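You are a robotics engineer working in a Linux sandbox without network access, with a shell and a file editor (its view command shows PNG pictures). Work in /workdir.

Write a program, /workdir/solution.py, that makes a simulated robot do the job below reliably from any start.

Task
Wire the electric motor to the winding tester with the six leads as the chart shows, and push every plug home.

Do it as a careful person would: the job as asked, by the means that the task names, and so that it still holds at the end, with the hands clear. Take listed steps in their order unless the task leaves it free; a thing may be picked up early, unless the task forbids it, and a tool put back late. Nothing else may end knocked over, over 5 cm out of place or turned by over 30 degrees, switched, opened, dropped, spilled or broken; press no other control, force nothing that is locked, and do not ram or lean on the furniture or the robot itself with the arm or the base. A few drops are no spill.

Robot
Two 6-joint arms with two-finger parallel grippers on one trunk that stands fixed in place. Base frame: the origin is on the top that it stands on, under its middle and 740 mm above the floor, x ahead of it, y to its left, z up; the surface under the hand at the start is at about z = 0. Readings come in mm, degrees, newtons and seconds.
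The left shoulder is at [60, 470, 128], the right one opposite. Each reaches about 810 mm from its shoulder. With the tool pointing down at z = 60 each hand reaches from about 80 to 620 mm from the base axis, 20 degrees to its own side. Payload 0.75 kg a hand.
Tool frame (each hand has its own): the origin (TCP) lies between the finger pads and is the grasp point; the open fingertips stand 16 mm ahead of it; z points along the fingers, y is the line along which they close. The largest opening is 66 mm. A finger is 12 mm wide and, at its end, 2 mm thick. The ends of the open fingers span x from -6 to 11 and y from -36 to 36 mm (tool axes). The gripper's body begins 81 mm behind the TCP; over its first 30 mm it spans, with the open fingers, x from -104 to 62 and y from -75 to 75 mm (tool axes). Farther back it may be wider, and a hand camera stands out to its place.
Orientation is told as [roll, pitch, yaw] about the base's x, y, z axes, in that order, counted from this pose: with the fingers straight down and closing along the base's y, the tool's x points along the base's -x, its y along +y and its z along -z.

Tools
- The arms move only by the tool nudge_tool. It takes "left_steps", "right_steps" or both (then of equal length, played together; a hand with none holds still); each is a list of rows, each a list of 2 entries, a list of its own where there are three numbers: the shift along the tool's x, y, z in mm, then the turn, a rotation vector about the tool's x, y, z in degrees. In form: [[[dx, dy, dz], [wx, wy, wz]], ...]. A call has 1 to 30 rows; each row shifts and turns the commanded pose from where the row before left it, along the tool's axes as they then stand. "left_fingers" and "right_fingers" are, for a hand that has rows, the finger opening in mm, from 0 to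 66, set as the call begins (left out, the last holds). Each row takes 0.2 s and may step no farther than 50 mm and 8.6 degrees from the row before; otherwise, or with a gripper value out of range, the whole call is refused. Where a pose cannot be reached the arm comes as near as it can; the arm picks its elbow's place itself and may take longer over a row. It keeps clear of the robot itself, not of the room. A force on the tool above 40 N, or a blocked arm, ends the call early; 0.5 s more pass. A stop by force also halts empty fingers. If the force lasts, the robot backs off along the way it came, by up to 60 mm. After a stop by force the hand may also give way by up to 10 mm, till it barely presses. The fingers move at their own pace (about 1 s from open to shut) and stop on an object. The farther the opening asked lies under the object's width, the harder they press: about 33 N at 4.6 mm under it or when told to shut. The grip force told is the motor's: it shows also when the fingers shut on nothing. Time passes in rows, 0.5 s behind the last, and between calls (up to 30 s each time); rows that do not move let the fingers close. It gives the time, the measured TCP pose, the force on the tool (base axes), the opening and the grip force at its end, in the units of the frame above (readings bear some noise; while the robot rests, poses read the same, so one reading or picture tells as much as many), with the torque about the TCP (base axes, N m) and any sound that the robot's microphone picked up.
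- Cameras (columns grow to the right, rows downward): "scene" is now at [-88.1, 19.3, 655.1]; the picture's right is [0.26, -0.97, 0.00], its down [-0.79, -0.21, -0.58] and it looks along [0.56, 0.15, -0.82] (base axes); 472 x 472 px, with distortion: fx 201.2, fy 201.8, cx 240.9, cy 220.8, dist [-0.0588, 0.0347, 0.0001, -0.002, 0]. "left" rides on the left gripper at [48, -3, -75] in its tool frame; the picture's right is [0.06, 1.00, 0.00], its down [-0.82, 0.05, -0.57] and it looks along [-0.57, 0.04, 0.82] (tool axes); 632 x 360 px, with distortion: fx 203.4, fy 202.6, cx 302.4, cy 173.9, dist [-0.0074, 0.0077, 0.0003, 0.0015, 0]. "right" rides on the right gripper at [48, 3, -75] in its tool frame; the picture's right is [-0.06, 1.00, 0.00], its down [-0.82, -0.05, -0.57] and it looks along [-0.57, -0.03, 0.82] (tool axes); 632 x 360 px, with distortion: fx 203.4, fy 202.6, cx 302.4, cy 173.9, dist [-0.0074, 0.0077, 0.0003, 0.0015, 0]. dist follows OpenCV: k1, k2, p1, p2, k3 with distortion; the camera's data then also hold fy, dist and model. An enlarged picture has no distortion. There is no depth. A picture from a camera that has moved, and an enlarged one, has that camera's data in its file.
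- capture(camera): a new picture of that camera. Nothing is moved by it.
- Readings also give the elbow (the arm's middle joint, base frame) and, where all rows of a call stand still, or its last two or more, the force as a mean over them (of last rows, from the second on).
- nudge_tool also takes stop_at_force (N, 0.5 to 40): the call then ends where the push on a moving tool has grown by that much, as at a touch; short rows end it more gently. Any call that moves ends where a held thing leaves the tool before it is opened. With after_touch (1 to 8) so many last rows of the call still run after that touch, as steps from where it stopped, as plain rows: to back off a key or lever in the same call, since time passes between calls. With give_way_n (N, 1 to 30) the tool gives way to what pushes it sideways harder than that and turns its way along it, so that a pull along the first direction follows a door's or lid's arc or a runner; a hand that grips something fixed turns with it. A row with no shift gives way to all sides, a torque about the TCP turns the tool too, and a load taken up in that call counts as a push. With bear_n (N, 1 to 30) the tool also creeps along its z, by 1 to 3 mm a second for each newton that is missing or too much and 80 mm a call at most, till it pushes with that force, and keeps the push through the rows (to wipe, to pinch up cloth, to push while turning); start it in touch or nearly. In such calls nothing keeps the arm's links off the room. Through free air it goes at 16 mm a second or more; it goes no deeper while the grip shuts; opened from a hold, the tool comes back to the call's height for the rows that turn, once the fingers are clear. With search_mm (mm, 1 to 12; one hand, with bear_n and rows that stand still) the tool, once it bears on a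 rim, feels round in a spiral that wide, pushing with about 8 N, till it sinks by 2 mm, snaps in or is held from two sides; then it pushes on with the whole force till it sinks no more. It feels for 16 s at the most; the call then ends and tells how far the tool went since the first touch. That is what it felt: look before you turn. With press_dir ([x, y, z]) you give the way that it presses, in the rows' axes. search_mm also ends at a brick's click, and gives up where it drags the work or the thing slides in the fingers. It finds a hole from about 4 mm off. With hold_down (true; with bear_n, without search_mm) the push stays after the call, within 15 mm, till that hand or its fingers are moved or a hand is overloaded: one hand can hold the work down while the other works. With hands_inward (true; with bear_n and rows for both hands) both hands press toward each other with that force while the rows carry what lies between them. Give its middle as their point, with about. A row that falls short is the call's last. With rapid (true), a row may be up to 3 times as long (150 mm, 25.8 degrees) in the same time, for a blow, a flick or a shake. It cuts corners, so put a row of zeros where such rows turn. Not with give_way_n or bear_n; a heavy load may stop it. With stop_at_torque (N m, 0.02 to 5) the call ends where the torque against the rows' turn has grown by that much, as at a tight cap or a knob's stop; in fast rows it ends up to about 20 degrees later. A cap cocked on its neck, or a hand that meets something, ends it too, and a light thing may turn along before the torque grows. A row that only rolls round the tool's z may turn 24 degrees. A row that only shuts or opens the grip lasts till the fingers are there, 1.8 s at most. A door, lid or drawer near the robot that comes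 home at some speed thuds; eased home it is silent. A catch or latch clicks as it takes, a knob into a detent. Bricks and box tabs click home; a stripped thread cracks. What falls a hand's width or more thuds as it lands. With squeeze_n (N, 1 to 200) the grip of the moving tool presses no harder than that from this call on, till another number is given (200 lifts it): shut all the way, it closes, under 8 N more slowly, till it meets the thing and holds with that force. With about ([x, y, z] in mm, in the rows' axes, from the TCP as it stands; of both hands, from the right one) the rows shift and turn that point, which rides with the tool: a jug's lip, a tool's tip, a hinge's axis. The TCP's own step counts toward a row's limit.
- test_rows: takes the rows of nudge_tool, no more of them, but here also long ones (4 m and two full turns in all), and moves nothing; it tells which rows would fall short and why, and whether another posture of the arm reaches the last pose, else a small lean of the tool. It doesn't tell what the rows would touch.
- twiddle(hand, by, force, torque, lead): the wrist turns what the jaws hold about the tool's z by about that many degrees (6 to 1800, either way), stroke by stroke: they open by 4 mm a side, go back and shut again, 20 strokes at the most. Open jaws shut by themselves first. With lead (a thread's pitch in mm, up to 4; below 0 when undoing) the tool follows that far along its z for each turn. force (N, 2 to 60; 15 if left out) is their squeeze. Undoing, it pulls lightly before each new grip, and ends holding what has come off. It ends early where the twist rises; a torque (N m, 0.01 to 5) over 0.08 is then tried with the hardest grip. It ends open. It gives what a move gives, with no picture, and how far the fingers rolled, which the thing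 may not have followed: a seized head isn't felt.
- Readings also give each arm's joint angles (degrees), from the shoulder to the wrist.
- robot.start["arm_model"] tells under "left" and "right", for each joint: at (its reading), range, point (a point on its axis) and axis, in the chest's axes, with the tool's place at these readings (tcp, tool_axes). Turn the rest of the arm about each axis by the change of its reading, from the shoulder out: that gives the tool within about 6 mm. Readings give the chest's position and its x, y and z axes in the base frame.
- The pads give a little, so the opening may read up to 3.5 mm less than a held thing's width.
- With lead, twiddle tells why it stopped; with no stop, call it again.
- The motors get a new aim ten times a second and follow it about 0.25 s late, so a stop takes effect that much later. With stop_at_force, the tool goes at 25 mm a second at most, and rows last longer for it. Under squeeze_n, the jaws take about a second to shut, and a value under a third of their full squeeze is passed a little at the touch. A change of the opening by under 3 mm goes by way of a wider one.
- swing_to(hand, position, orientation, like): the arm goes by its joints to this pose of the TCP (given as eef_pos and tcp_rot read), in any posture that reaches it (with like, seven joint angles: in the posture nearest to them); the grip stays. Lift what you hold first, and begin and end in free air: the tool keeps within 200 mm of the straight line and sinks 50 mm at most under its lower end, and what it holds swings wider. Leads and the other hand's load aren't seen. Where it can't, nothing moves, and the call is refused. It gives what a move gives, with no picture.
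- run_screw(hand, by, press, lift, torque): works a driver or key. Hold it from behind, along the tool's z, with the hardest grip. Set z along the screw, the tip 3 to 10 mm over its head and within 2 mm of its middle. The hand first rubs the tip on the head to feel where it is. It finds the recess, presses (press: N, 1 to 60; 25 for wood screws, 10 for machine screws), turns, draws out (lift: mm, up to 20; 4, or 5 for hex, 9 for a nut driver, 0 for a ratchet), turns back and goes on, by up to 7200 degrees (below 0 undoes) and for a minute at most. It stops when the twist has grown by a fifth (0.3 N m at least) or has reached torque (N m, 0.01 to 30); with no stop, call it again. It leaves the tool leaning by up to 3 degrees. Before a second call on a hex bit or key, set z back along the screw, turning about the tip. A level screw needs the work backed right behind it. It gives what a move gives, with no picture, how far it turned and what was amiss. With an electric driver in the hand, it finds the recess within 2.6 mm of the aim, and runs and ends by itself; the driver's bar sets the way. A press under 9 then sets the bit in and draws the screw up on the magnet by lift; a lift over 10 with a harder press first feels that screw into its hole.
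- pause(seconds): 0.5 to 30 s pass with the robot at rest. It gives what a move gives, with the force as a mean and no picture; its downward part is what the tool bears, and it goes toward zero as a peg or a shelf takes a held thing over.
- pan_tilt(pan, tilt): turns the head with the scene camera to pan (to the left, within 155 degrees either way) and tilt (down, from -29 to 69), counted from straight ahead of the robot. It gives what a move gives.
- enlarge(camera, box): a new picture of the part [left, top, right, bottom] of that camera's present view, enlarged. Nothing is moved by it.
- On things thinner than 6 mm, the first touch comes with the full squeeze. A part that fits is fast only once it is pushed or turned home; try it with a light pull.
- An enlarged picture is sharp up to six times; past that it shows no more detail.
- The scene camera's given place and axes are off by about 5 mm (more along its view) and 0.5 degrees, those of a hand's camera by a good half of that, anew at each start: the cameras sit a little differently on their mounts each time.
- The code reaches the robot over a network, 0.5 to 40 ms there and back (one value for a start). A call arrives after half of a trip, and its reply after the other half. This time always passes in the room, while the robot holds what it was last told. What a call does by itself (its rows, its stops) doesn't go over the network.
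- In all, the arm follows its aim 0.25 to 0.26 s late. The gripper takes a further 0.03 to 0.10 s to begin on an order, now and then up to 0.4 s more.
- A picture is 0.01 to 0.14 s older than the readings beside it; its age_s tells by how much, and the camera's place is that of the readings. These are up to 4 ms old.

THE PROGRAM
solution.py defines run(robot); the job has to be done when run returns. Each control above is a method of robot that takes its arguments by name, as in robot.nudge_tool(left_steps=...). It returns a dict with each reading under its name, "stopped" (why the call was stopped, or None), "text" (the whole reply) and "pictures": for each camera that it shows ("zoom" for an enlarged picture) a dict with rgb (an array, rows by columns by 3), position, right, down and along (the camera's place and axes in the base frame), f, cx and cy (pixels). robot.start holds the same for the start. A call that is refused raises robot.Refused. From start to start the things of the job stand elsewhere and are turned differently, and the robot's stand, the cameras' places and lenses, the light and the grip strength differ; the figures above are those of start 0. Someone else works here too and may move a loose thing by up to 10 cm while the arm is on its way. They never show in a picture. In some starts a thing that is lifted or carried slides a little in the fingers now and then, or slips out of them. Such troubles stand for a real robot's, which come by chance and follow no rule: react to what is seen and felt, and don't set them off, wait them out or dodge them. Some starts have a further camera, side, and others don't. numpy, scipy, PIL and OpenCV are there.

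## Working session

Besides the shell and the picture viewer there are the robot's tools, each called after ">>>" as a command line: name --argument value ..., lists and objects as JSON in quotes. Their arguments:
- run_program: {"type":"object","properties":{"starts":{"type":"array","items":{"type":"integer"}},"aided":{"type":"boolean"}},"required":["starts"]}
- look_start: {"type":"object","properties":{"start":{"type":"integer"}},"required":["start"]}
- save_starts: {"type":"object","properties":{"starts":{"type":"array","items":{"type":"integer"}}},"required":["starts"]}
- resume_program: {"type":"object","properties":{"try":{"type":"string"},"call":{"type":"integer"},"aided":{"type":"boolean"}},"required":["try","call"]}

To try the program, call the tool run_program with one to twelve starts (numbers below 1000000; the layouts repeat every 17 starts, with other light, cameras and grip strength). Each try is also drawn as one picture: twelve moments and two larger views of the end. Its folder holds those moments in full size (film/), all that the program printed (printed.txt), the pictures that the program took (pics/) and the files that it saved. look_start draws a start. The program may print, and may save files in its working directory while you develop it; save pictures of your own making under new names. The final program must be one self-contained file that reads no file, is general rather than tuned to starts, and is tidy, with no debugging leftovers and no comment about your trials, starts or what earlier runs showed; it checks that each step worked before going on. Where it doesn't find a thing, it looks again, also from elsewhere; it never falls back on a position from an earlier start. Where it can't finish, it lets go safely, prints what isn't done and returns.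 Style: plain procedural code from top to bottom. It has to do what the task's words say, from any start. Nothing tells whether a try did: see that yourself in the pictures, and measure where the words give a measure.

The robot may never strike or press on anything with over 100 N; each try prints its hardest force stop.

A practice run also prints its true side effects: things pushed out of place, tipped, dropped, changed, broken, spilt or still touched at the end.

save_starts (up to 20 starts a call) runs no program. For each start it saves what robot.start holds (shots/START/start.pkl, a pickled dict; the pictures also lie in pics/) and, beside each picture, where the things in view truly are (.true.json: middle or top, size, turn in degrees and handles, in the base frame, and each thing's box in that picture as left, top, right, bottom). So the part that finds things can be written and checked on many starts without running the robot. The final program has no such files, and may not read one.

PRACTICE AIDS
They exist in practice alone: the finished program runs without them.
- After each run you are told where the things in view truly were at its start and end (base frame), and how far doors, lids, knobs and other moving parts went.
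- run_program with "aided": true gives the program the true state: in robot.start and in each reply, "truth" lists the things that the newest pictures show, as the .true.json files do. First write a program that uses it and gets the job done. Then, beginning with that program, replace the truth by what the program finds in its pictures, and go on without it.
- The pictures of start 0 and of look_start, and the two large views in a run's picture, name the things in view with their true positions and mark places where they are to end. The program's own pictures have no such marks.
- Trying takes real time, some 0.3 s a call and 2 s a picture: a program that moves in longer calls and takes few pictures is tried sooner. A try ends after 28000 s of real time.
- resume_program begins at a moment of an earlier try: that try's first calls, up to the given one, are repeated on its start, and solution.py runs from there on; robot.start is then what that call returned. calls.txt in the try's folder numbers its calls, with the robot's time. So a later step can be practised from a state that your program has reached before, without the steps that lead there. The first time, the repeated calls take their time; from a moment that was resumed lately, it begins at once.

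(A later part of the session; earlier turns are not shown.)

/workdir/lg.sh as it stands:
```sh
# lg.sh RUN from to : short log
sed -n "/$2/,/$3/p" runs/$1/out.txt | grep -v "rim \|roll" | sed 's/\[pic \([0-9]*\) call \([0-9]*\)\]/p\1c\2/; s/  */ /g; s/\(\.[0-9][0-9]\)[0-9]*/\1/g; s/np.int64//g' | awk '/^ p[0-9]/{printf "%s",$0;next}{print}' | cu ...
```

```bash
cd /workdir; bash lg.sh 032_start2 "calibration" "== tester" | head -120
```

```text
 calibration 10 0.41
 snap survey at call 23
 lean 2.52 [480.26 266.78 148. ] 1.34
 p10c25 p11c27 seen {'brown': (0.44, array([286., 338.])), 'red': (0.46, array([236., 428.])), 'black': (0.45, array([342., 350.])), 'yellow
 p12c29 candidate 0.46 [ 403.5 -102.5 6. ] 270.0
 p13c30 on table 0.42 1.00 [ 403.76 -104.04 5.79] -91 -1
 on table 0.33 0.56 [403.88 -98.05 6.02] 89 0
 grasp 57.0 (18, (-38), 0)
 p14c32 on table 0.31 1.00 [ 403.16 -108.93 7.4 ] -93 2
right hand: stopped in row 3 (right hand): the force on the tool changed by as much as was asked; the commanded pose now lies on the row's l
 closed 5.9 [-4.26 2.36 5.64] [0.4 0.1 0.2] yellow
 p15c39 candidate 0.21 [446.5 431.5 6. ] 258.0
 p16c40 on table 0.29 0.58 [447.52 441.17 6.03] -96 -1
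 on table 0.34 0.98 [447.15 445.7 9.62] 83 0
 grasp 57.0 (28, 0, 0)
 p17c42 on table 0.30 1.00 [447.58 448.02 8.22] 83 2
 closed 5.9 [-0.19 -0.69 1.76] [-2.9 1.1 10.6] yellow
 draw 374 [1.17 5.17] [(0), (1)] 5.9 5.9
 draw 373 [4.59 3.6 ] [(0), (1)] 5.9 5.9
 draw 374 [7.09 2.16] [(1), (0)] 5.9 5.9
 draw 386 [6.85 6.95] [(0), (1)] 5.9 5.9
 draw 389 [7.19 5.65] [(0), (1)] 5.9 5.9
 draw 393 [8.41 4.35] [(1), (0)] 5.9 5.9
 draw 405 [ 6.07 10.28] [(0), (1)] 5.9 5.9
 draw 411 [8.3 7.36] [(0), (1)] 5.9 5.6
 draw 417 [9.77 4.86] [(1), (0)] 5.9 5.6
 draw 429 [ 6.88 14.53] [(0), (1)] 5.9 5.6
 draw 437 [13.16 14.2 ] [(0), (1)] 5.9 5.6
 draw 445 [13.54 9.58] [(1), (0)] 5.9 5.6
 draw 457 [12.43 23.51] [(0), (1)] 5.9 5.6
 draw 466 [13.61 18.41] [(0), (1)] 5.9 5.6
 draw 476 [13.06 14.23] [(0), (1)] 5.9 5.6
 draw 486 [14.33 11.44] [(0), (1)] 5.9 5.6
 draw 496 [12.12 8.46] [(1), (0)] 5.9 5.6
 draw 508 [11.23 21.61] [(0), (1)] 5.9 5.6
 draw 518 [ 9.88 16.21] [(0), (1)] 5.9 5.6
 draw 529 [13.31 12.27] [(0), (1)] 5.9 5.6
 draw 539 [12.83 8.61] [(1), (0)] 5.9 5.6
 draw 551 [11.23 23.02] [(0), (1)] 5.9 5.6
 draw 562 [11.78 18.1 ] [(0), (1)] 5.9 5.6
 draw 573 [12.26 12.82] [(0), (1)] 5.9 5.6
 draw 585 [12.14 9.51] [(0), (1)] 5.9 5.6
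 draw 596 [13.84 7.49] [(1), (0)] 5.9 5.6
left hand: stopped in row 22 (left hand): the held thing left the tool; the commanded pose is now the measured one
 p18c89 face 0.02 of 0.95 [-3.83 -4.01 0.2 ] [-0.1 0. 0.04]
 p19c91 face 0.02 of 0.99 [ 2.41 -1.7 2.82] [-0.25 0.15 0.31]
 p20c93 face 0.00 of 0.92 [ 0.51 0.02 -0.1 ] [ 0. -0.01 0. ]
 lean 2.52 [480.26 266.78 148. ] 1.34
 p21c95 p22c97 seen {'brown': (0.3, array([282., 340.])), 'red': (0.46, array([238., 428.])), 'black': (0.0, array([0., 0.])), 'yellow': (0.
 p23c99 candidate 0.58 [316.5 -79.5 6. ] 276.0
 p24c100 on table 0.50 0.98 [316.86 -80.75 9.95] -84 4
 on table 0.35 0.54 [316.29 -74.92 10.45] 97 12
 grasp 57.0 (28, 0, 0)
 p25c102 on table 0.25 1.00 [317.73 -84.36 7.01] -84 2
 closed 5.9 [0.77 1.75 4.17] [-1.1 -2.3 10.4] blue
 p26c109 p27c111 candidate 0.48 [319.5 468.5 6. ] 84.0
 p28c112 on table 0.41 0.97 [319.73 468.55 9.99] 82 -3
 on table 0.32 0.59 [318.8 462.62 10.1 ] -100 -10
 grasp 57.0 (28, 0, 0)
 p29c114 on table 0.33 1.00 [320.2 470.25 9.11] 81 2
 closed 5.9 [-1.88 -1.05 1.98] [-2.7 3.6 17.5] blue
left hand: stopped in row 2 (left hand): the force on the tool passed its limit at 40 N (the readings are from after the stop); the commande
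left hand: stopped in row 3 (left hand): the force on the tool passed its limit at 49 N (the readings are from after the stop); the commande
 draw 394 [-4.12 6.09] [(0), (1)] 5.6 5.9
left hand: stopped in row 3 (left hand): the force on the tool passed its limit at 40 N (the readings are from after the stop); the commande
 p30c140 face 0.02 of 0.96 [ 3.41 -10.3 -10.95] [-0.76 2.79 1.74]
 p31c142 face 0.02 of 0.99 [ 1.68 -1.81 2.51] [-0.25 0.27 0.52]
 p32c144 face 0.01 of 0.91 [-0.01 0.21 -0.12] [0. 0.24 0.42]
 lean 2.52 [480.26 266.78 148. ] 1.34
 p33c146 p34c148 seen {'brown': (0.42, array([260., 336.])), 'red': (0.47, array([238., 428.])), 'black': (0.27, array([298., 332.])), 'yell
 p35c150 candidate 0.42 [322.5 -68.5 6. ] 282.0
 p36c151 on table 0.48 0.97 [322.25 -68.87 6.97] -79 2
 on table 0.33 0.55 [321.17 -62.92 6.34] 101 -2
 grasp 57.0 (28, 0, 0)
 p37c153 on table 0.24 1.00 [323.34 -72.79 6.71] -79 2
 closed 5.9 [-0.02 1.43 3.98] [-0.3 -2. 12.5] blue
 p38c160 candidate 0.28 [353.5 430.5 6. ] 288.0
 p39c161 on table 0.31 0.65 [350.88 440.65 6.28] -77 1
 on table 0.36 0.97 [349.13 444.67 10.56] 103 -1
 grasp 57.0 (28, 0, 0)
 p40c163 on table 0.30 1.00 [348.51 447.13 9.43] 103 2
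 closed 8.4 [-0.46 -0.02 1.51] [-5.6 6.4 20.6] blue
left hand: stopped in row 2 (left hand): the force on the tool passed its limit at 47 N (the readings are from after the stop); the commande
left hand: stopped in row 3 (left hand): the force on the tool passed its limit at 45 N (the readings are from after the stop); the commande
 draw 360 [-0.51 5.44] [(0), (1)] 5.6 5.9
left hand: stopped in row 3 (left hand): the force on the tool passed its limit at 45 N (the readings are from after the stop); the commande
 p41c186 face 0.02 of 0.96 [ 2.8 -8.32 -10.76] [-0.45 2.32 1.21]
 p42c188 face 0.02 of 0.99 [ 2.23 -1.59 2.55] [-0.22 0.03 0.06]
 p43c190 face 0.00 of 0.93 [ 0.06 -2.39 1.42] [-0.14 -0.11 -0.18]
 snap freed at call 190
lean 2.53 190
 p44c193 p45c195 seen {'brown': (0.53, array([ 284., -218.])), 'red': (0.55, array([ 242., -130.])), 'black': (0.52, array([ 318., -222.])),
 snap t_yellow_195 at call 195
 == tester yellow 0
```

```bash
cd /workdir && bash lg.sh 032_start10 "calibration" "== tester" | head -150
```

```text
 calibration 10 0.23
 snap survey at call 23
 lean 1.84 [515.85 173.32 147.07] -3.36
 p10c25 p11c27 seen {'brown': (0.39, array([284., 288.])), 'red': (0.41, array([246., 266.])), 'black': (0.38, array([336., 244.])), 'yellow
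 p12c29 candidate 0.46 [ 408.5 -128.5 6. ] 258.0
 p13c30 on table 0.43 0.98 [ 408.79 -129.87 5.36] -100 -1
 on table 0.34 0.60 [ 409. -124.15 9.63] 79 -5
 grasp 57.0 (18, (-24), 0)
 p14c32 on table 0.31 1.00 [ 408.84 -132.5 6.45] -102 2
 closed 5.9 [0.16 1.87 3.78] [-3.5 -2. 7.4] yellow
 p15c39 p16c41 candidate 0.33 [512.5 416.5 6. ] 84.0
 p17c42 on table 0.36 0.94 [513.6 418.1 5.45] 83 2
 on table 0.31 0.67 [512.68 412.1 5.85] -96 -2
 grasp 57.0 (28, 0, 0)
 p18c44 on table 0.31 1.00 [514.49 419.91 5.59] 82 1
 closed 5.9 [-0.06 0.19 3.29] [-4.3 2.9 15.6] yellow
 draw 345 [2.59 5.39] [(0), (1)] 5.9 5.9
 draw 351 [8.04 3.83] [(1), (0)] 5.9 5.9
 draw 363 [8.18 6.29] [(0), (1)] 5.9 5.9
 draw 370 [9.42 5.48] [(1), (0)] 5.9 5.9
 draw 382 [ 6.46 15.26] [(0), (1)] 5.9 5.9
 draw 390 [ 9.42 10.94] [(0), (1)] 5.9 5.9
 draw 399 [10.38 8.47] [(0), (1)] 5.9 5.9
 draw 408 [9.98 7.18] [(0), (1)] 5.9 5.9
 draw 417 [9.76 7.33] [(0), (1)] 5.9 5.9
 draw 426 [9.8 6.43] [(1), (0)] 5.9 5.9
 draw 438 [ 5.91 15.94] [(0), (1)] 5.9 5.9
 draw 448 [ 8.78 12.26] [(0), (1)] 5.9 5.9
 draw 458 [10.36 9.23] [(0), (1)] 5.9 5.9
 draw 469 [11.56 8.65] [(0), (1)] 5.9 5.9
 draw 479 [10.14 7.41] [(0), (1)] 5.9 5.9
 draw 490 [9.25 7.53] [(0), (1)] 5.9 5.9
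 draw 501 [12.2 7.32] [(1), (0)] 5.9 5.9
 draw 513 [ 8.09 16.55] [(0), (1)] 5.9 5.9
 draw 524 [10.37 14.19] [(0), (1)] 5.9 5.9
 draw 535 [10.6 9.35] [(0), (1)] 5.9 5.9
 draw 546 [10.44 8.43] [(0), (1)] 5.9 5.9
 draw 557 [14.91 8.21] [(1), (0)] 5.9 5.9
 draw 569 [10.12 16.28] [(0), (1)] 5.9 5.9
 draw 580 [13.26 10.18] [(1), (0)] 5.9 5.9
 draw 592 [ 9.59 17.28] [(0), (1)] 5.9 5.9
left hand: stopped in row 22 (left hand): the held thing left the tool; the commanded pose is now the measured one
 p19c90 face 0.03 of 0.94 [-0.27 -2.95 -4.32] [ 1.12 -0.07 1.3 ]
 p20c92 face 0.02 of 0.96 [ 1.03 3.07 -4.02] [0.23 1.41 0.53]
 lean 1.84 [515.85 173.32 147.07] -3.36
 p21c94 p22c96 seen {'brown': (0.35, array([276., 284.])), 'red': (0.4, array([246., 266.])), 'black': (0.35, array([336., 242.])), 'yellow'
 p23c98 candidate 0.43 [ 315.5 -308.5 6. ] 270.0
 p24c99 on table 0.49 1.00 [ 315.52 -309.25 9.97] -93 -2
 on table 0.36 0.60 [ 315.76 -304.66 6.33] 87 1
 grasp 57.0 (28, 0, 0)
 p25c101 on table 0.24 1.00 [ 316.21 -314.33 7.18] -93 2
 closed 5.9 [-0.07 0.99 3.93] [-2.9 -1.4 12.6] yellow
 p26c109 candidate 0.35 [336.5 240.5 6. ] 96.0
 p27c110 on table 0.46 0.97 [335.51 245.16 5.55] 97 0
 on table 0.39 0.61 [336.01 239.4 9.81] -83 -4
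 grasp 57.0 (28, 0, 0)
 p28c112 on table 0.36 1.00 [336.36 247.05 6.09] 97 1
 closed 5.9 [ 0.34 -0.39 3.61] [-4.5 5.3 15.1] yellow
 draw 507 [-7.72 4.19] [(0), (1)] 5.5 5.9
 draw 508 [0.28 2.43] [(0), (1)] 5.9 5.9
 draw 511 [1.33 2.64] [(0), (1)] 5.9 5.9
 draw 515 [1.64 2.34] [(0), (1)] 5.9 5.9
 draw 520 [1.91 2.73] [(0), (1)] 5.9 5.9
 draw 526 [1.89 2.38] [(0), (1)] 5.9 5.9
 draw 534 [2.17 1.4 ] [(0), (1)] 5.9 5.9
 draw 542 [2.35 1.71] [(0), (1)] 5.9 5.9
 draw 551 [1.51 1.78] [(0), (1)] 5.9 5.9
 draw 560 [1.8 1.31] [(0), (1)] 5.9 5.9
 draw 570 [2.11 1.85] [(0), (1)] 5.9 5.9
 draw 580 [3.3 1.06] [(0), (1)] 5.9 5.9
 draw 590 [1.14 0.92] [(0), (1)] 5.9 5.9
 p29c149 face 0.08 of 0.92 [-3.96 2.32 7.03] [-0.35 2.74 2.68]
 p30c151 face 0.03 of 0.98 [ 1.94 -0.66 -1.78] [ 0.64 0.43 -0.87]
 lean 1.84 [515.85 173.32 147.07] -3.36
 p31c153 p32c155 seen {'brown': (0.4, array([276., 286.])), 'red': (0.4, array([246., 268.])), 'black': (0.53, array([166., 230.])), 'yellow
 p33c157 candidate 0.54 [ 291.5 -199.5 6. ] 264.0
 p34c158 on table 0.49 1.00 [ 291.51 -200.88 9.6 ] -95 -4
 on table 0.35 0.57 [ 292.06 -194.86 10.01] 86 5
 grasp 57.0 (28, 0, 0)
 p35c160 on table 0.20 1.00 [ 292.12 -205.51 6.72] -95 2
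 closed 5.9 [0.72 1.58 3.1 ] [-2.5 -4.5 16.9] blue
 p36c166 candidate 0.45 [319.5 355.5 6. ] 90.0
 p37c167 on table 0.43 0.97 [319.14 355.49 9.61] 90 -2
 on table 0.34 0.61 [319.09 349.3 10.18] -90 -10
 grasp 57.0 (28, 0, 0)
 p38c169 on table 0.29 1.00 [319.51 358.08 6.3 ] 90 1
 closed 5.9 [-1.93 0.08 3.55] [-6.7 6.4 18.6] blue
 draw 443 [1.14 4.31] [(0), (1)] 5.9 5.9
 draw 449 [1.39 2.93] [(0), (1)] 5.9 5.9
 draw 456 [1.38 2.69] [(0), (1)] 5.9 5.9
 draw 463 [1.84 3.5 ] [(0), (1)] 5.9 5.9
 draw 471 [1.67 2.29] [(0), (1)] 5.9 5.9
 draw 480 [2.15 2.44] [(0), (1)] 5.9 5.9
 draw 489 [2.56 2.12] [(0), (1)] 5.9 5.9
 draw 499 [2.73 2.35] [(0), (1)] 5.9 5.9
 draw 508 [1.65 1.45] [(0), (1)] 5.9 5.9
 draw 518 [2.01 2.35] [(0), (1)] 5.9 5.9
 draw 529 [2.97 2.6 ] [(0), (1)] 5.9 5.9
 draw 539 [2.85 1.99] [(0), (1)] 5.9 5.9
 draw 550 [3.34 2.5 ] [(0), (1)] 5.9 5.9
 draw 561 [2.35 2.13] [(0), (1)] 5.9 5.9
 draw 571 [3.99 1.81] [(0), (1)] 5.9 5.9
 draw 582 [3.2 1.61] [(0), (1)] 5.9 5.9
 draw 593 [3.57 1.67] [(0), (1)] 5.9 5.9
 p39c209 face 0.08 of 0.93 [-3.72 1.7 5.69] [-1.16 2.2 2.93]
 p40c211 face 0.03 of 0.96 [-0.26 0.25 0.72] [ 0.07 -0.09 -0.91]
 snap freed at call 211
lean 1.85 211
 p41c214 p42c216 seen {'brown': (0.52, array([ 258., -266.])), 'red': (0.53, array([ 150., -272.])), 'black': (0.48, array([ 346., -284.])),
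 snap t_blue_216 at call 216
 == tester blue 0
```

View /workdir/runs/032_start0/film.png

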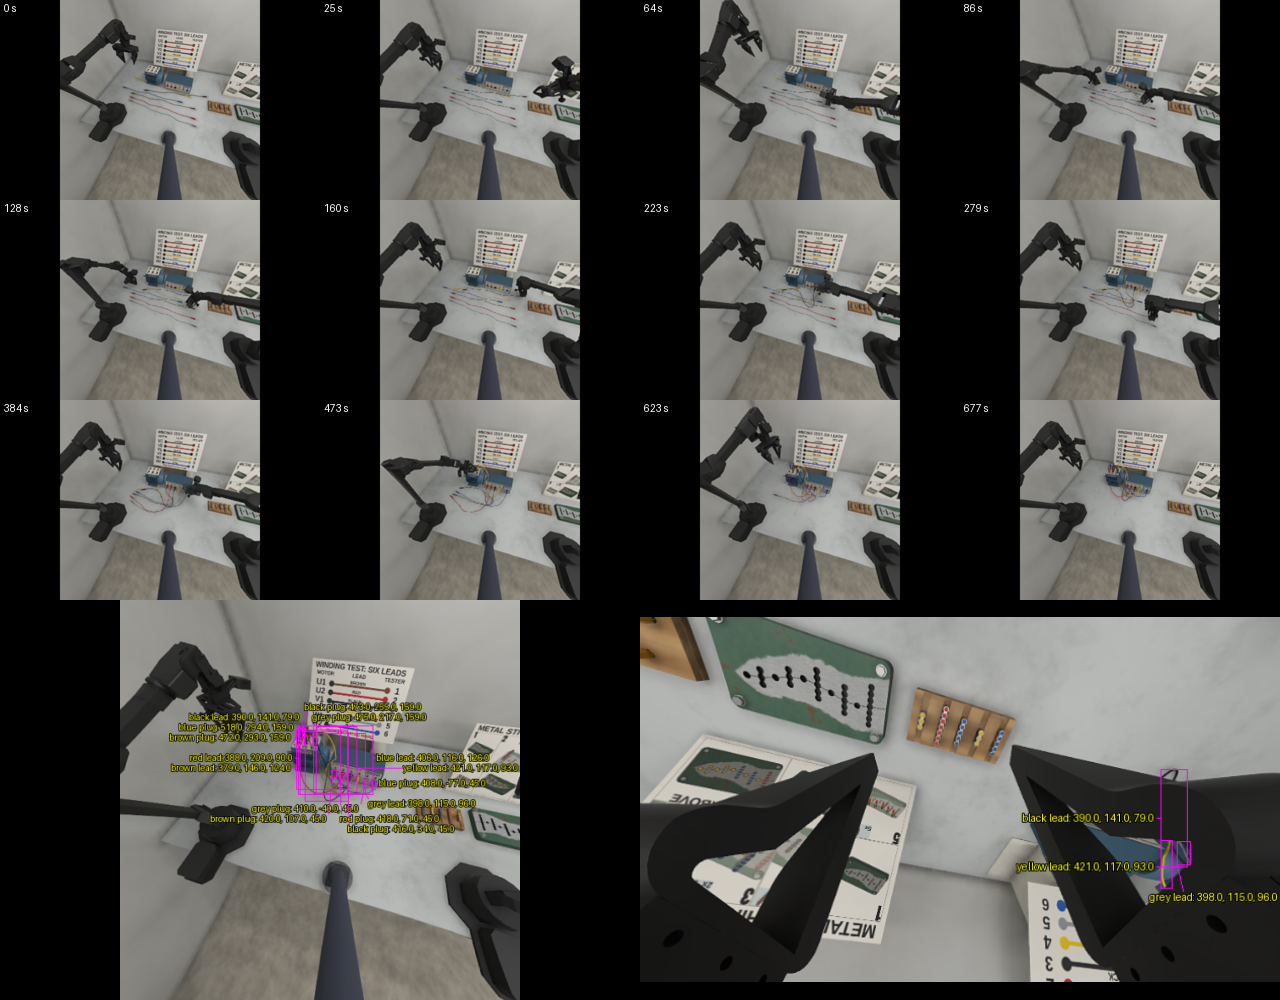

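```bash
cd /workdir && cat fv.py off.py | head -70; python fv.py 032_start2 3 420 9 10 11 18 19 20 && cp v/a.png v/b.png && python fv.py 032_start10 3 420 9 10 11 19 20 21
```

```text
# fv.py RUN cols w idx... : pictures with the stored plug model
from off import *
globals().update(ALL())
run=sys.argv[1];cols=int(sys.argv[2]);w=int(sys.argv[3])
P=[e for e in rlog(run) if e['tag']=='pic'];ims=[]
for k in map(int,sys.argv[4:]):
    e=P[k];im=e['pic']['image'];im=np.clip(im*(200/np.percentile(im,97)),0,255).astype(np.uint8);a=e['arm']
    if 'plug' in a and e['name']=='see_held':
        p,A=pose(a);dots(im,project(e['pic'],plug_outline(e['pic'],p+A@a['plug'][0],A@a['plug'][1],80)[0]),r=.8)
    cv2.putText(im,'%d %s c%d'%(k,e['name'],e['call']),(3,18),0,.7,(255,0,255),2);ims.append(im)
grid(ims,'a',cols,w)
# offline helpers
import pickle, glob, json, sys, time, os
def load_parts(*names):
    g={}
    exec(compile(''.join(open('/workdir/src/'+n).read() for n in names),'parts','exec'),g); return g
def logof(s,pat=('009','010')):
    for p in pat:
        f=f'/workdir/runs/{p}_start{s}/log.pkl'
        if os.path.exists(f): return pickle.load(open(f,'rb'))
def fpic(e):
    import numpy as np
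    return dict(e['pic'],image=e['pic']['image'].astype(np.float32))
def grid(ims,out,cols,w):
    import cv2, numpy as np
    ims=[cv2.resize(np.clip(i,0,255).astype(np.uint8),(w,int(round(i.shape[0]*w/i.shape[1]))),interpolation=cv2.INTER_AREA if i.shape[1]>w else cv2.INTER_CUBIC) for i in ims]
    h=max(i.shape[0] for i in ims);rows=(len(ims)+cols-1)//cols
    o=np.zeros((rows*(h+3),cols*(w+3),3),np.uint8)
    for k,i in enumerate(ims):
        if i.ndim==2:i=np.dstack([i]*3)
        o[k//cols*(h+3):k//cols*(h+3)+i.shape[0],k%cols*(w+3):k%cols*(w+3)+w]=i
    cv2.imwrite('/workdir/v/'+out+'.png',o[...,::-1])
def ALL(): return load_parts(*sorted(os.path.basename(f) for f in glob.glob('/workdir/src/p*.py')))
def rlog(d): return pickle.load(open(f'/workdir/runs/{d}/log.pkl','rb'))
def dots(im,px,col=(0,255,0),r=1.2):
    import cv2
    for u,v in px:
        if abs(u)<5000 and abs(v)<5000: cv2.circle(im,(int(u*8),int(v*8)),int(8*r),col,-1,cv2.LINE_AA,3)
def plot(series,w,h,title=''):
    """series: list of (x,y,colour,line)"""
    import cv2, numpy as np
    im=np.full((h,w,3),255,np.uint8)
    X=np.concatenate([np.asarray(s[0],float) for s in series]);Y=np.concatenate([np.asarray(s[1],float) for s in series])
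    x0,x1,y0,y1=X.min(),X.max()+1e-9,Y.min(),Y.max()+1e-9
    f=lambda x,y:np.c_[40+(np.asarray(x,float)-x0)/(x1-x0)*(w-50),h-18-(np.asarray(y,float)-y0)/(y1-y0)*(h-28)].astype(int)
    for k,(a,b) in enumerate(((x0,x1),(y0,y1))):
        st=10**np.floor(np.log10((b-a)/2));st*=(1 if (b-a)/st<8 else 2 if (b-a)/st<14 else 5)
        for v in np.arange(np.ceil(a/st),b/st)*st:
            p=f([v,v],[y0,y1]) if k==0 else f([x0,x1],[v,v])
            cv2.line(im,tuple(map(int,p[0])),tuple(map(int,p[1])),(215,)*3 if abs(v)>1e-9 else (120,)*3)
            cv2.putText(im,'%g'%round(v,4),(int(p[0,0])-8,h-4) if k==0 else (1,int(p[0,1])+4),0,.38,(0,0,0),1)
    for x,y,c,line in series:
        p=f(x,y)
        if line: cv2.polylines(im,[p.astype(np.int32)],False,c,1,cv2.LINE_AA)
        for q in p: cv2.circle(im,(int(q[0]),int(q[1])),2,c,-1)
    cv2.putText(im,title,(50,14),0,.5,(0,0,0),1)
    return im
def state_at(g,run,k):
    """arm and faces as at picture k"""
    import copy
    e=[e for e in rlog(run) if e['tag']=='pic'][k]
    for f,(p,A),pl in zip((g['MOTOR'],g['TESTER']),e['faces'],e['plugged']):
        f['place'],f['turned'],f['plugged']=p,A,pl
    g['note_surroundings']()
    return copy.deepcopy(e['arm']),e
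```

View /workdir/v/b.png

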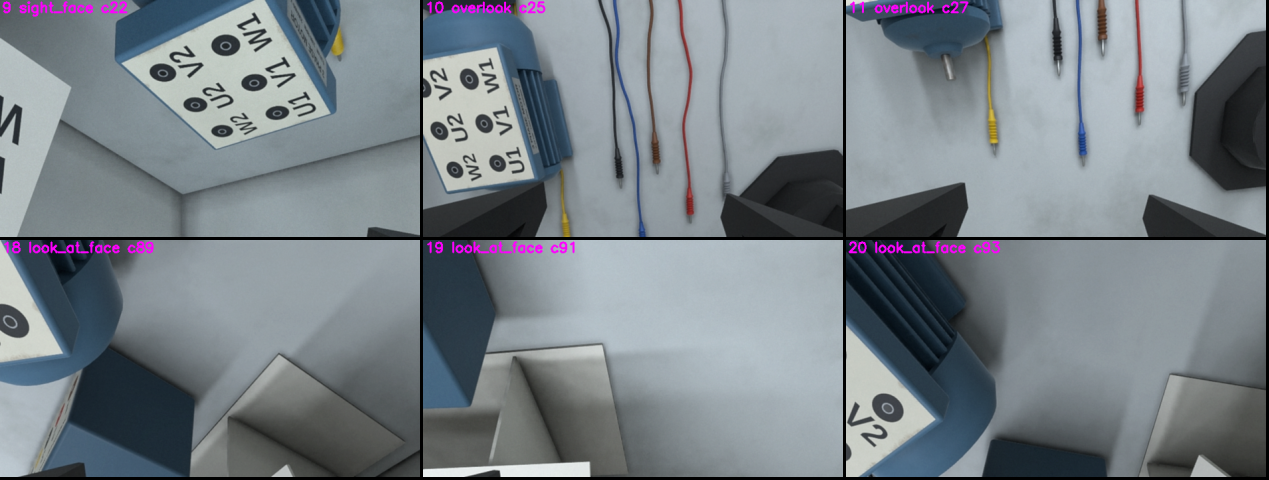

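View /workdir/v/a.png

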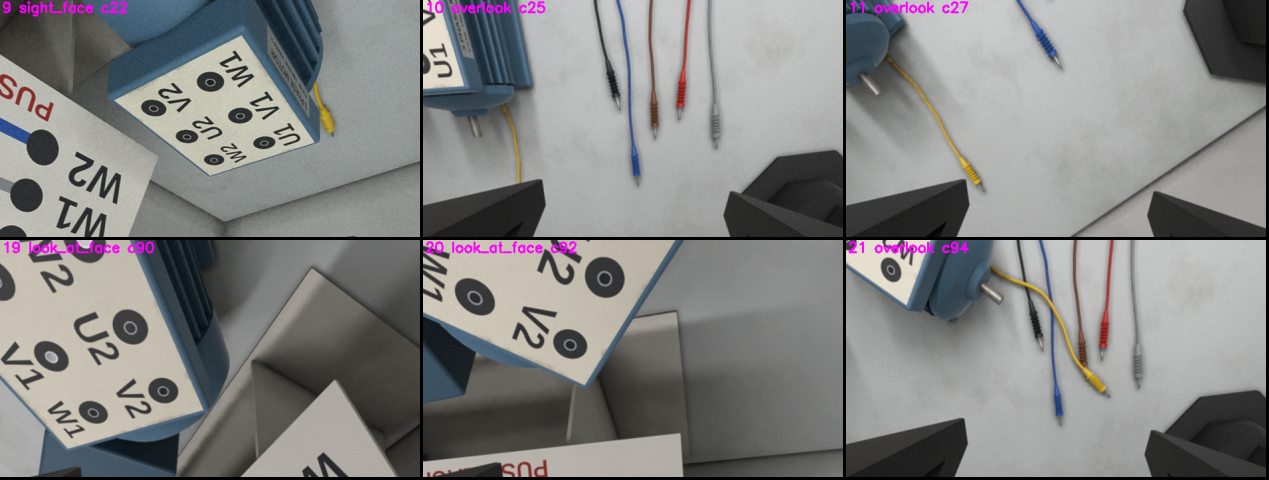

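```bash
cd /workdir && cat e19.py; echo -----; cat e21.py | tail -42; echo -----; cat e22.py | tail -40; ls runs | tail -45 | tr '\n' ' '
```

```text
def tail_of(plug): return plug[0]-(57+GRIP)*plug[1]*[1,1,0],-plug[1]*[1,1,0]
def take_tail(arm,plug):
    grasp=plan_grasp(arm,tail_of(plug));print('   grasp',grasp)
    if grasp is None: return False
    place,axes,inward=grasp_pose(tail_of(plug),*grasp,-2,3.5)
    if not travel(arm,inverse(arm,place-45*inward,axes),15): return False
    middle=(plug[0]-31*plug[1])*[1,1,0]+6*UP
    share,p2=plug_on_table(picture(arm,middle,55),middle,heading(plug[1])+np.array([0,-4,4]),(0,-6,6,12,18),8,8)
    if share>0.6: plug=p2
    place,axes,inward=grasp_pose(tail_of(plug),*grasp,-2,3.5)
    settle(arm,place-14*inward,axes,TIP,inward,0.8);slide(arm,place,axes,5,free=False)
    send(arm,[],0,rest=4);print('   closed',arm['width'])
    return slide(arm,place-20*inward,axes,15,rest=1) and arm['width']>2
def experiment(robot):
    L,R=make_arms(robot)
    survey(L,R);snap('survey',(L,R))
    p0,y0=MOTOR['place'].copy(),face_yaw(MOTOR)
    print('lean %.2f'%motor_lean(),MOTOR['place'],y0)
    SEARCH['right'].insert(0,(330,-130))
    pr=find_plug(R,'yellow')
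    if pr is None or not take_tail(R,pr): return print('no pick right')
    plug=find_plug(L,'yellow')
    if plug is None or not take_tail(L,plug): return print('no pick')
    snap('held',(L,R),plug=plug,pr=pr)
    M=about_z(y0)@MOTOR['axes'];foot=(p0+M@[-45,-65,0])*[1,1,0];u=M[:,0];corner=foot+90*u
    def at(c,phi,z=22):
        A=tool_axes(phi-180,22);return c+z*UP-A@[5,0,9],A
    D=lambda phi:about_z(phi)[:,0]
    lr=np.linalg.norm((pr[0]-57*pr[1]-corner)[:2]);PR=248+y0;PL=208+y0
    HR=corner+(lr-5)*D(PR);slide(R,*at(HR,PR),rest=2,free=False)
    tail=plug[0]-57*plug[1];ln=np.linalg.norm((tail-foot)[:2]);h0=heading(tail-foot);print('len',round(ln),round(lr),L['width'],R['width'])
    for phi in np.linspace(h0+15,PL,6):
        HL=foot+(ln-10-50*np.sin(np.radians(phi-90)/1.6)*0.7)*D(phi)
        slide(L,*at(HL,phi),rest=2,free=False);print('   arc',L['force'],L['width'])
    H={'left':HL,'right':HR};PH={'left':PL,'right':PR};GO={'left':PL+18,'right':PR};out=[]
    pull=lambda a:float(-a['force']@D(PH[a['name']]))
    for k in range(40):
        total=sum(np.linalg.norm(h-corner) for h in H.values())
        if total>514+50: break
        for a in sorted((L,R),key=lambda a:pull(a)+(0 if a is L else 3)):
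            n=a['name'];h=H[n]+10*D(GO[n])
            if reachable(a,*at(h,PH[n]),6,3): break
        else: print('unreach');break
        H[n]=h
        if not slide(a,*at(h,PH[n]),rest=2,free=False): break
        for b in(L,R): take_readings(b,LAST['reply'])
        out.append('%s%d:%d/%d'%(n[0],total,pull(L),pull(R)))
        if min(L['width'],R['width'])<2 or max(pull(L),pull(R))>30: break
    print('pull',*out,L['width'],R['width'])
    for a,c,phi in((L,foot+[-70,ln,0],90),(R,corner+[-100,-lr,0],270)):
        p,A=pose(a);slide(a,p+60*UP,A)
        p,A=at(c,phi,90);travel(a,inverse(a,p,A));slide(a,p-80*UP,A)
        send(a,[],20,rest=3);slide(a,p,A)
    park(R)
    look_at_face(L,MOTOR);print('lean %.2f'%motor_lean(),MOTOR['place']-p0,round(face_yaw(MOTOR)-y0,1))
    overlook(L,320,200)
-----
E_=0;TL=22
def experiment(robot):
    (L,R),m=restore(robot);note_surroundings();plug,pr=m['plug'],m['pr']
    p0,y0=MOTOR['place'].copy(),face_yaw(MOTOR)
    M=about_z(y0)@MOTOR['axes'];foot=(p0+M@[-45,-65,0])*[1,1,0];u=M[:,0];corner=foot+90*u
    def at(c,phi,z=22,t=TL):
        A=tool_axes(phi-180,t);return c+z*UP-A@[5,0,9],A
    D=lambda phi,e=E_:about_z(phi)@about_y(-e)[:,0]
    lr=np.linalg.norm((pr[0]-57*pr[1]-corner)[:2]);PR=254+y0;PL=215+y0
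    HR=corner+(lr-15)*D(PR);slide(R,*at(HR,PR),rest=2,free=False)
    tail=plug[0]-57*plug[1];ln=np.linalg.norm((tail-foot)[:2]);h0=heading(tail-foot);print('len',round(ln),round(lr),L['width'],R['width'])
    for phi in np.linspace(h0+15,PL,6):
        HL=foot+(ln-10-35*np.sin(np.radians(phi-90)/1.6))*D(phi,E_*(phi-h0)/(PL-h0))
        print('   room',hand_room(*at(HL,phi),6))
        slide(L,*at(HL,phi),rest=2,free=False);print('   arc',L['force'],L['width'])
    H={'left':HL,'right':HR};PH={'left':PL,'right':PR};GO={'left':PL+15,'right':PR};out=[]
    pull=lambda a:float(-a['force']@D(PH[a['name']]))
    for k in range(40):
        total=sum(np.linalg.norm(h-corner) for h in H.values())
        if total>514+50: break
        for a in sorted((L,R),key=lambda a:pull(a)+(0 if a is L else 3)):
            n=a['name'];h=H[n]+(10*D(GO[n]) if total<440 or H[n][2]>75 else 4*D(GO[n])+[0,0,20])
            if reachable(a,*at(h,PH[n]),6,3): break
        else: print('unreach');break
        H[n]=h
        if not slide(a,*at(h,PH[n]),rest=2,free=False): break
        for b in(L,R): take_readings(b,LAST['reply'])
        out.append('%s%d:%d/%d'%(n[0],total,pull(L),pull(R)))
        if min(L['width'],R['width'])<2 or max(pull(L),pull(R))>30: break
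    print('pull',*out,L['width'],R['width'],L['heard'],R['heard'])
    for a,c,phi in((L,foot+[-70,ln,0],90),(R,corner+[-100,-lr,0],270)):
        p,A=at(c,phi,90);travel(a,inverse(a,p,A));slide(a,p-80*UP,A)
        send(a,[],20,rest=3);slide(a,p,A)
    park(R)
    look_at_face(L,MOTOR);print('lean %.2f'%motor_lean(),MOTOR['place']-p0,round(face_yaw(MOTOR)-y0,1))
    overlook(L,320,200)
-----
AHEAD=70
def experiment(robot):
    (L,R),m=restore(robot);note_surroundings();plug,pr=m['plug'],m['pr']
    p0,y0=MOTOR['place'].copy(),face_yaw(MOTOR)
    M=about_z(y0)@MOTOR['axes'];mid=(p0+M@[0,-72,0])*[1,1,0];u,v=M[:,0],M[:,1]
    def at(a,c,z=22):
        A=tool_axes(y0-a['side']*75,22);return c+z*UP-A@[5,0,9],A
    U={'left':(plug[0]-57*plug[1]-mid)@u+50,'right':(pr[0]-57*pr[1]-mid)@u-20}
    for a in(L,R):
        c=mid-AHEAD*v+U[a['name']]*u;print('   room',hand_room(*at(a,c),6));slide(a,*at(a,c),rest=2,free=False)
    out=[];pull=lambda a:float(a['force']@u*a['side'])
    for k in range(40):
        total=U['right']-U['left']
        if total>514+8: break
        a=(L,R)[k%2];n=a['name'];U[n]-=6*a['side']
        if not slide(a,*at(a,mid-AHEAD*v+U[n]*u),rest=2,free=False): break
        for b in(L,R): take_readings(b,LAST['reply'])
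        out.append('%s%d:%d,%d/%d,%d'%(n[0],total,pull(L),L['force']@v,pull(R),R['force']@v))
        if min(L['width'],R['width'])<2 or max(pull(L),pull(R))>27: break
    print('pull',*out,L['width'],R['width'],L['heard'],R['heard'])
    for a in(L,R):
        p,A=at(a,mid-AHEAD*v+(U[a['name']]+25*a['side'])*u,10);slide(a,p,A)
    for a in(L,R):
        p,A=pose(a);send(a,[],20,rest=3);slide(a,p+80*UP,A)
    park(R)
    look_at_face(L,MOTOR);print('lean %.2f'%motor_lean(),MOTOR['place']-p0,round(face_yaw(MOTOR)-y0,1))
    overlook(L,320,200)
015_start3 015_start7 016_start1 017_start1 018_start1 019_start0 019_start2 019_start5 019_start9 020_start0 020_start2 020_start5 020_start9 021_start0 021_start10 021_start15 021_start2 022_start0 022_start10 022_start15 022_start2 023_start10 024_start10 024_start13 024_start2 024_start9 025_start10 025_start13 025_start2 026_start2 027_start2 028_start2 029_start0 029_start10 029_start2 029_start8 030_start1 030_start3 030_start4 030_start6 031_start4 032_start0 032_start10 032_start2 032_start7 
```

```bash
cd /workdir && for r in 024_start10 024_start13 024_start2 024_start9 025_start10 025_start13 025_start2 026_start2 027_start2 028_start2; do echo == $r; cat runs/$r/out.txt runs/$r/printed.txt 2>/dev/null| grep -v "^  " | awk '!s[$0]++' | cut -c1-420; done; ls runs/02[4-8]*/snap*; ls runs/032_start{2,10,0}/snap_s*
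```

```text
== 024_start10
snap survey at call 23
lean 1.88 [515.7  172.98 147.15] -3.3522513503250906
no pick right
== 024_start13
snap survey at call 23
lean 1.83 [518.67 219.21 146.75] -0.0798866573769601
no pick right
== 024_start2
snap survey at call 17
lean 2.00 [471.22 240.75 147.59] -0.8218414409655139
no pick right
== 024_start9
snap survey at call 23
lean 1.76 [491.62 189.25 147.25] 1.6740769806364284
snap held at call 46
len 150 268 5.6 5.3
pull r365:0/5 l375:0/6 l379:0/4 l383:0/4 l389:1/3 l395:1/3 l401:1/3 l408:2/3 l415:2/4 l423:2/4 l431:2/3 l439:4/3 l447:4/3 l456:5/3 l464:5/3 l473:5/3 l482:7/1 r491:7/13 l501:8/11 l510:8/11 l519:8/11 l528:8/10 l537:11/10 l547:15/7 r556:3/5 5.9 5.3
lean 0.25 [-7.26 -2.76 -1.7 ] 1.1
== 025_start10
snap survey at call 23
lean 1.82 [515.77 173.02 147.05] -3.3534829614537074
snap held at call 46
len 180 239 5.5 5.9
pull r357:1/6 l367:5/6 l373:5/6 l379:6/6 l385:6/5 l392:7/6 l399:6/6 l407:6/5 l415:6/6 l423:6/6 l431:7/5 l439:7/6 l448:7/5 l456:7/5 l465:8/4 r474:7/16 l484:8/15 l493:9/14 l502:10/14 l511:11/11 l520:14/10 r530:11/14 l540:12/12 l549:14/6 r558:13/13 5.5 5.9
lean 0.14 [-6.3  -1.62 -1.78] 1.0
== 025_start13
snap survey at call 23
lean 1.81 [518.2  219.04 146.78] -0.09116406239148489
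snap held at call 54
len 178 240 5.8 5.5
pull l357:1/-2 l362:1/-2 l368:3/-1 l375:3/-1 l382:4/-1 l389:4/-1 l396:4/-1 l404:5/-1 l412:5/-2 l420:5/-2 l429:5/0 l437:4/-1 l446:5/-1 l454:5/0 l463:4/-1 l472:2/0 l481:3/-1 l490:2/0 l500:3/0 l509:2/-1 l518:1/-1 l527:2/-1 l537:1/0 l546:3/-1 l556:2/0 5.7 5.5
lean 0.22 [-4.17  0.43 -1.71] 0.0
== 025_start2
snap survey at call 23
lean 2.51 [479.68 266.52 147.93] 1.330939259783861
snap held at call 44
len 114 298 5.9 5.6
pull l377:0/0 l377:1/0 l379:3/0 r382:3/7 l392:6/6 l396:8/6 l401:10/5 r407:7/9 l417:10/6 r423:5/13 l433:9/8 l440:11/5 r447:9/14 l457:14/14 l464:15/9 r472:12/19 l482:15/14 l490:15/12 r499:11/15 l509:14/11 l517:15/5 r526:12/16 l536:14/9 r545:12/15 l555:15/10 5.9 5.3
lean 0.23 [-58.21  -8.47  -2.  ] -0.4
== 026_start2
len 114 298 5.9 5.6
left hand: stopped in row 4 (left hand): the held thing left the tool; the commanded pose is now the measured one
pull r392:5/5 l402:9/5 r407:8/5 l417:10/4 r422:10/8 l432:10/5 r438:8/11 l448:11/7 r454:10/17 l464:16/15 l470:14/12 l478:13/12 0.0 5.3  
lean 2.37 [-40.78 -10.93  -0.21] 31.7
== 027_start2
len 114 298 5.9 5.6
pull r358:0/5 l368:0/5 l369:2/5 l370:3/5 l373:6/5 l377:10/4 r382:9/6 r392:6/10 l402:8/7 l408:10/4 r414:8/10 l424:10/7 r431:6/13 l441:10/12 l446:13/9 r454:11/9 l458:10/8 l469:10/8 l482:10/9 l489:12/8 r496:10/13 l501:9/8 l509:11/6 r516:9/11 l523:11/8 l531:12/6 r539:9/12 l547:12/8 r555:9/19 5.9 5.3  
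lean 0.21 [-49.84  -6.74  -1.85] -12.0
== 028_start2
pull l426:6,8/-2,-2 r432:6,8/4,3 l438:7,7/4,4 r444:8,8/3,2 l450:9,10/3,2 r456:9,10/7,3 l462:11,11/7,4 r468:12,11/13,6 l474:14,17/12,5 r480:12,14/17,7 l486:16,10/15,8 r492:11,6/18,8 l498:15,8/16,7 r504:13,7/21,8 l510:16,9/18,7 r516:15,8/23,8 5.9 5.3  
lean 2.59 [-28.42  -3.17   0.03] 6.3
runs/024_start10/snap_survey.pkl
runs/024_start13/snap_survey.pkl
runs/024_start2/snap_survey.pkl
runs/024_start9/snap_held.pkl
runs/024_start9/snap_survey.pkl
runs/025_start10/snap_held.pkl
runs/025_start10/snap_survey.pkl
runs/025_start13/snap_held.pkl
runs/025_start13/snap_survey.pkl
runs/025_start2/snap_held.pkl
runs/025_start2/snap_survey.pkl
runs/032_start0/snap_survey.pkl
runs/032_start10/snap_survey.pkl
runs/032_start2/snap_survey.pkl
```

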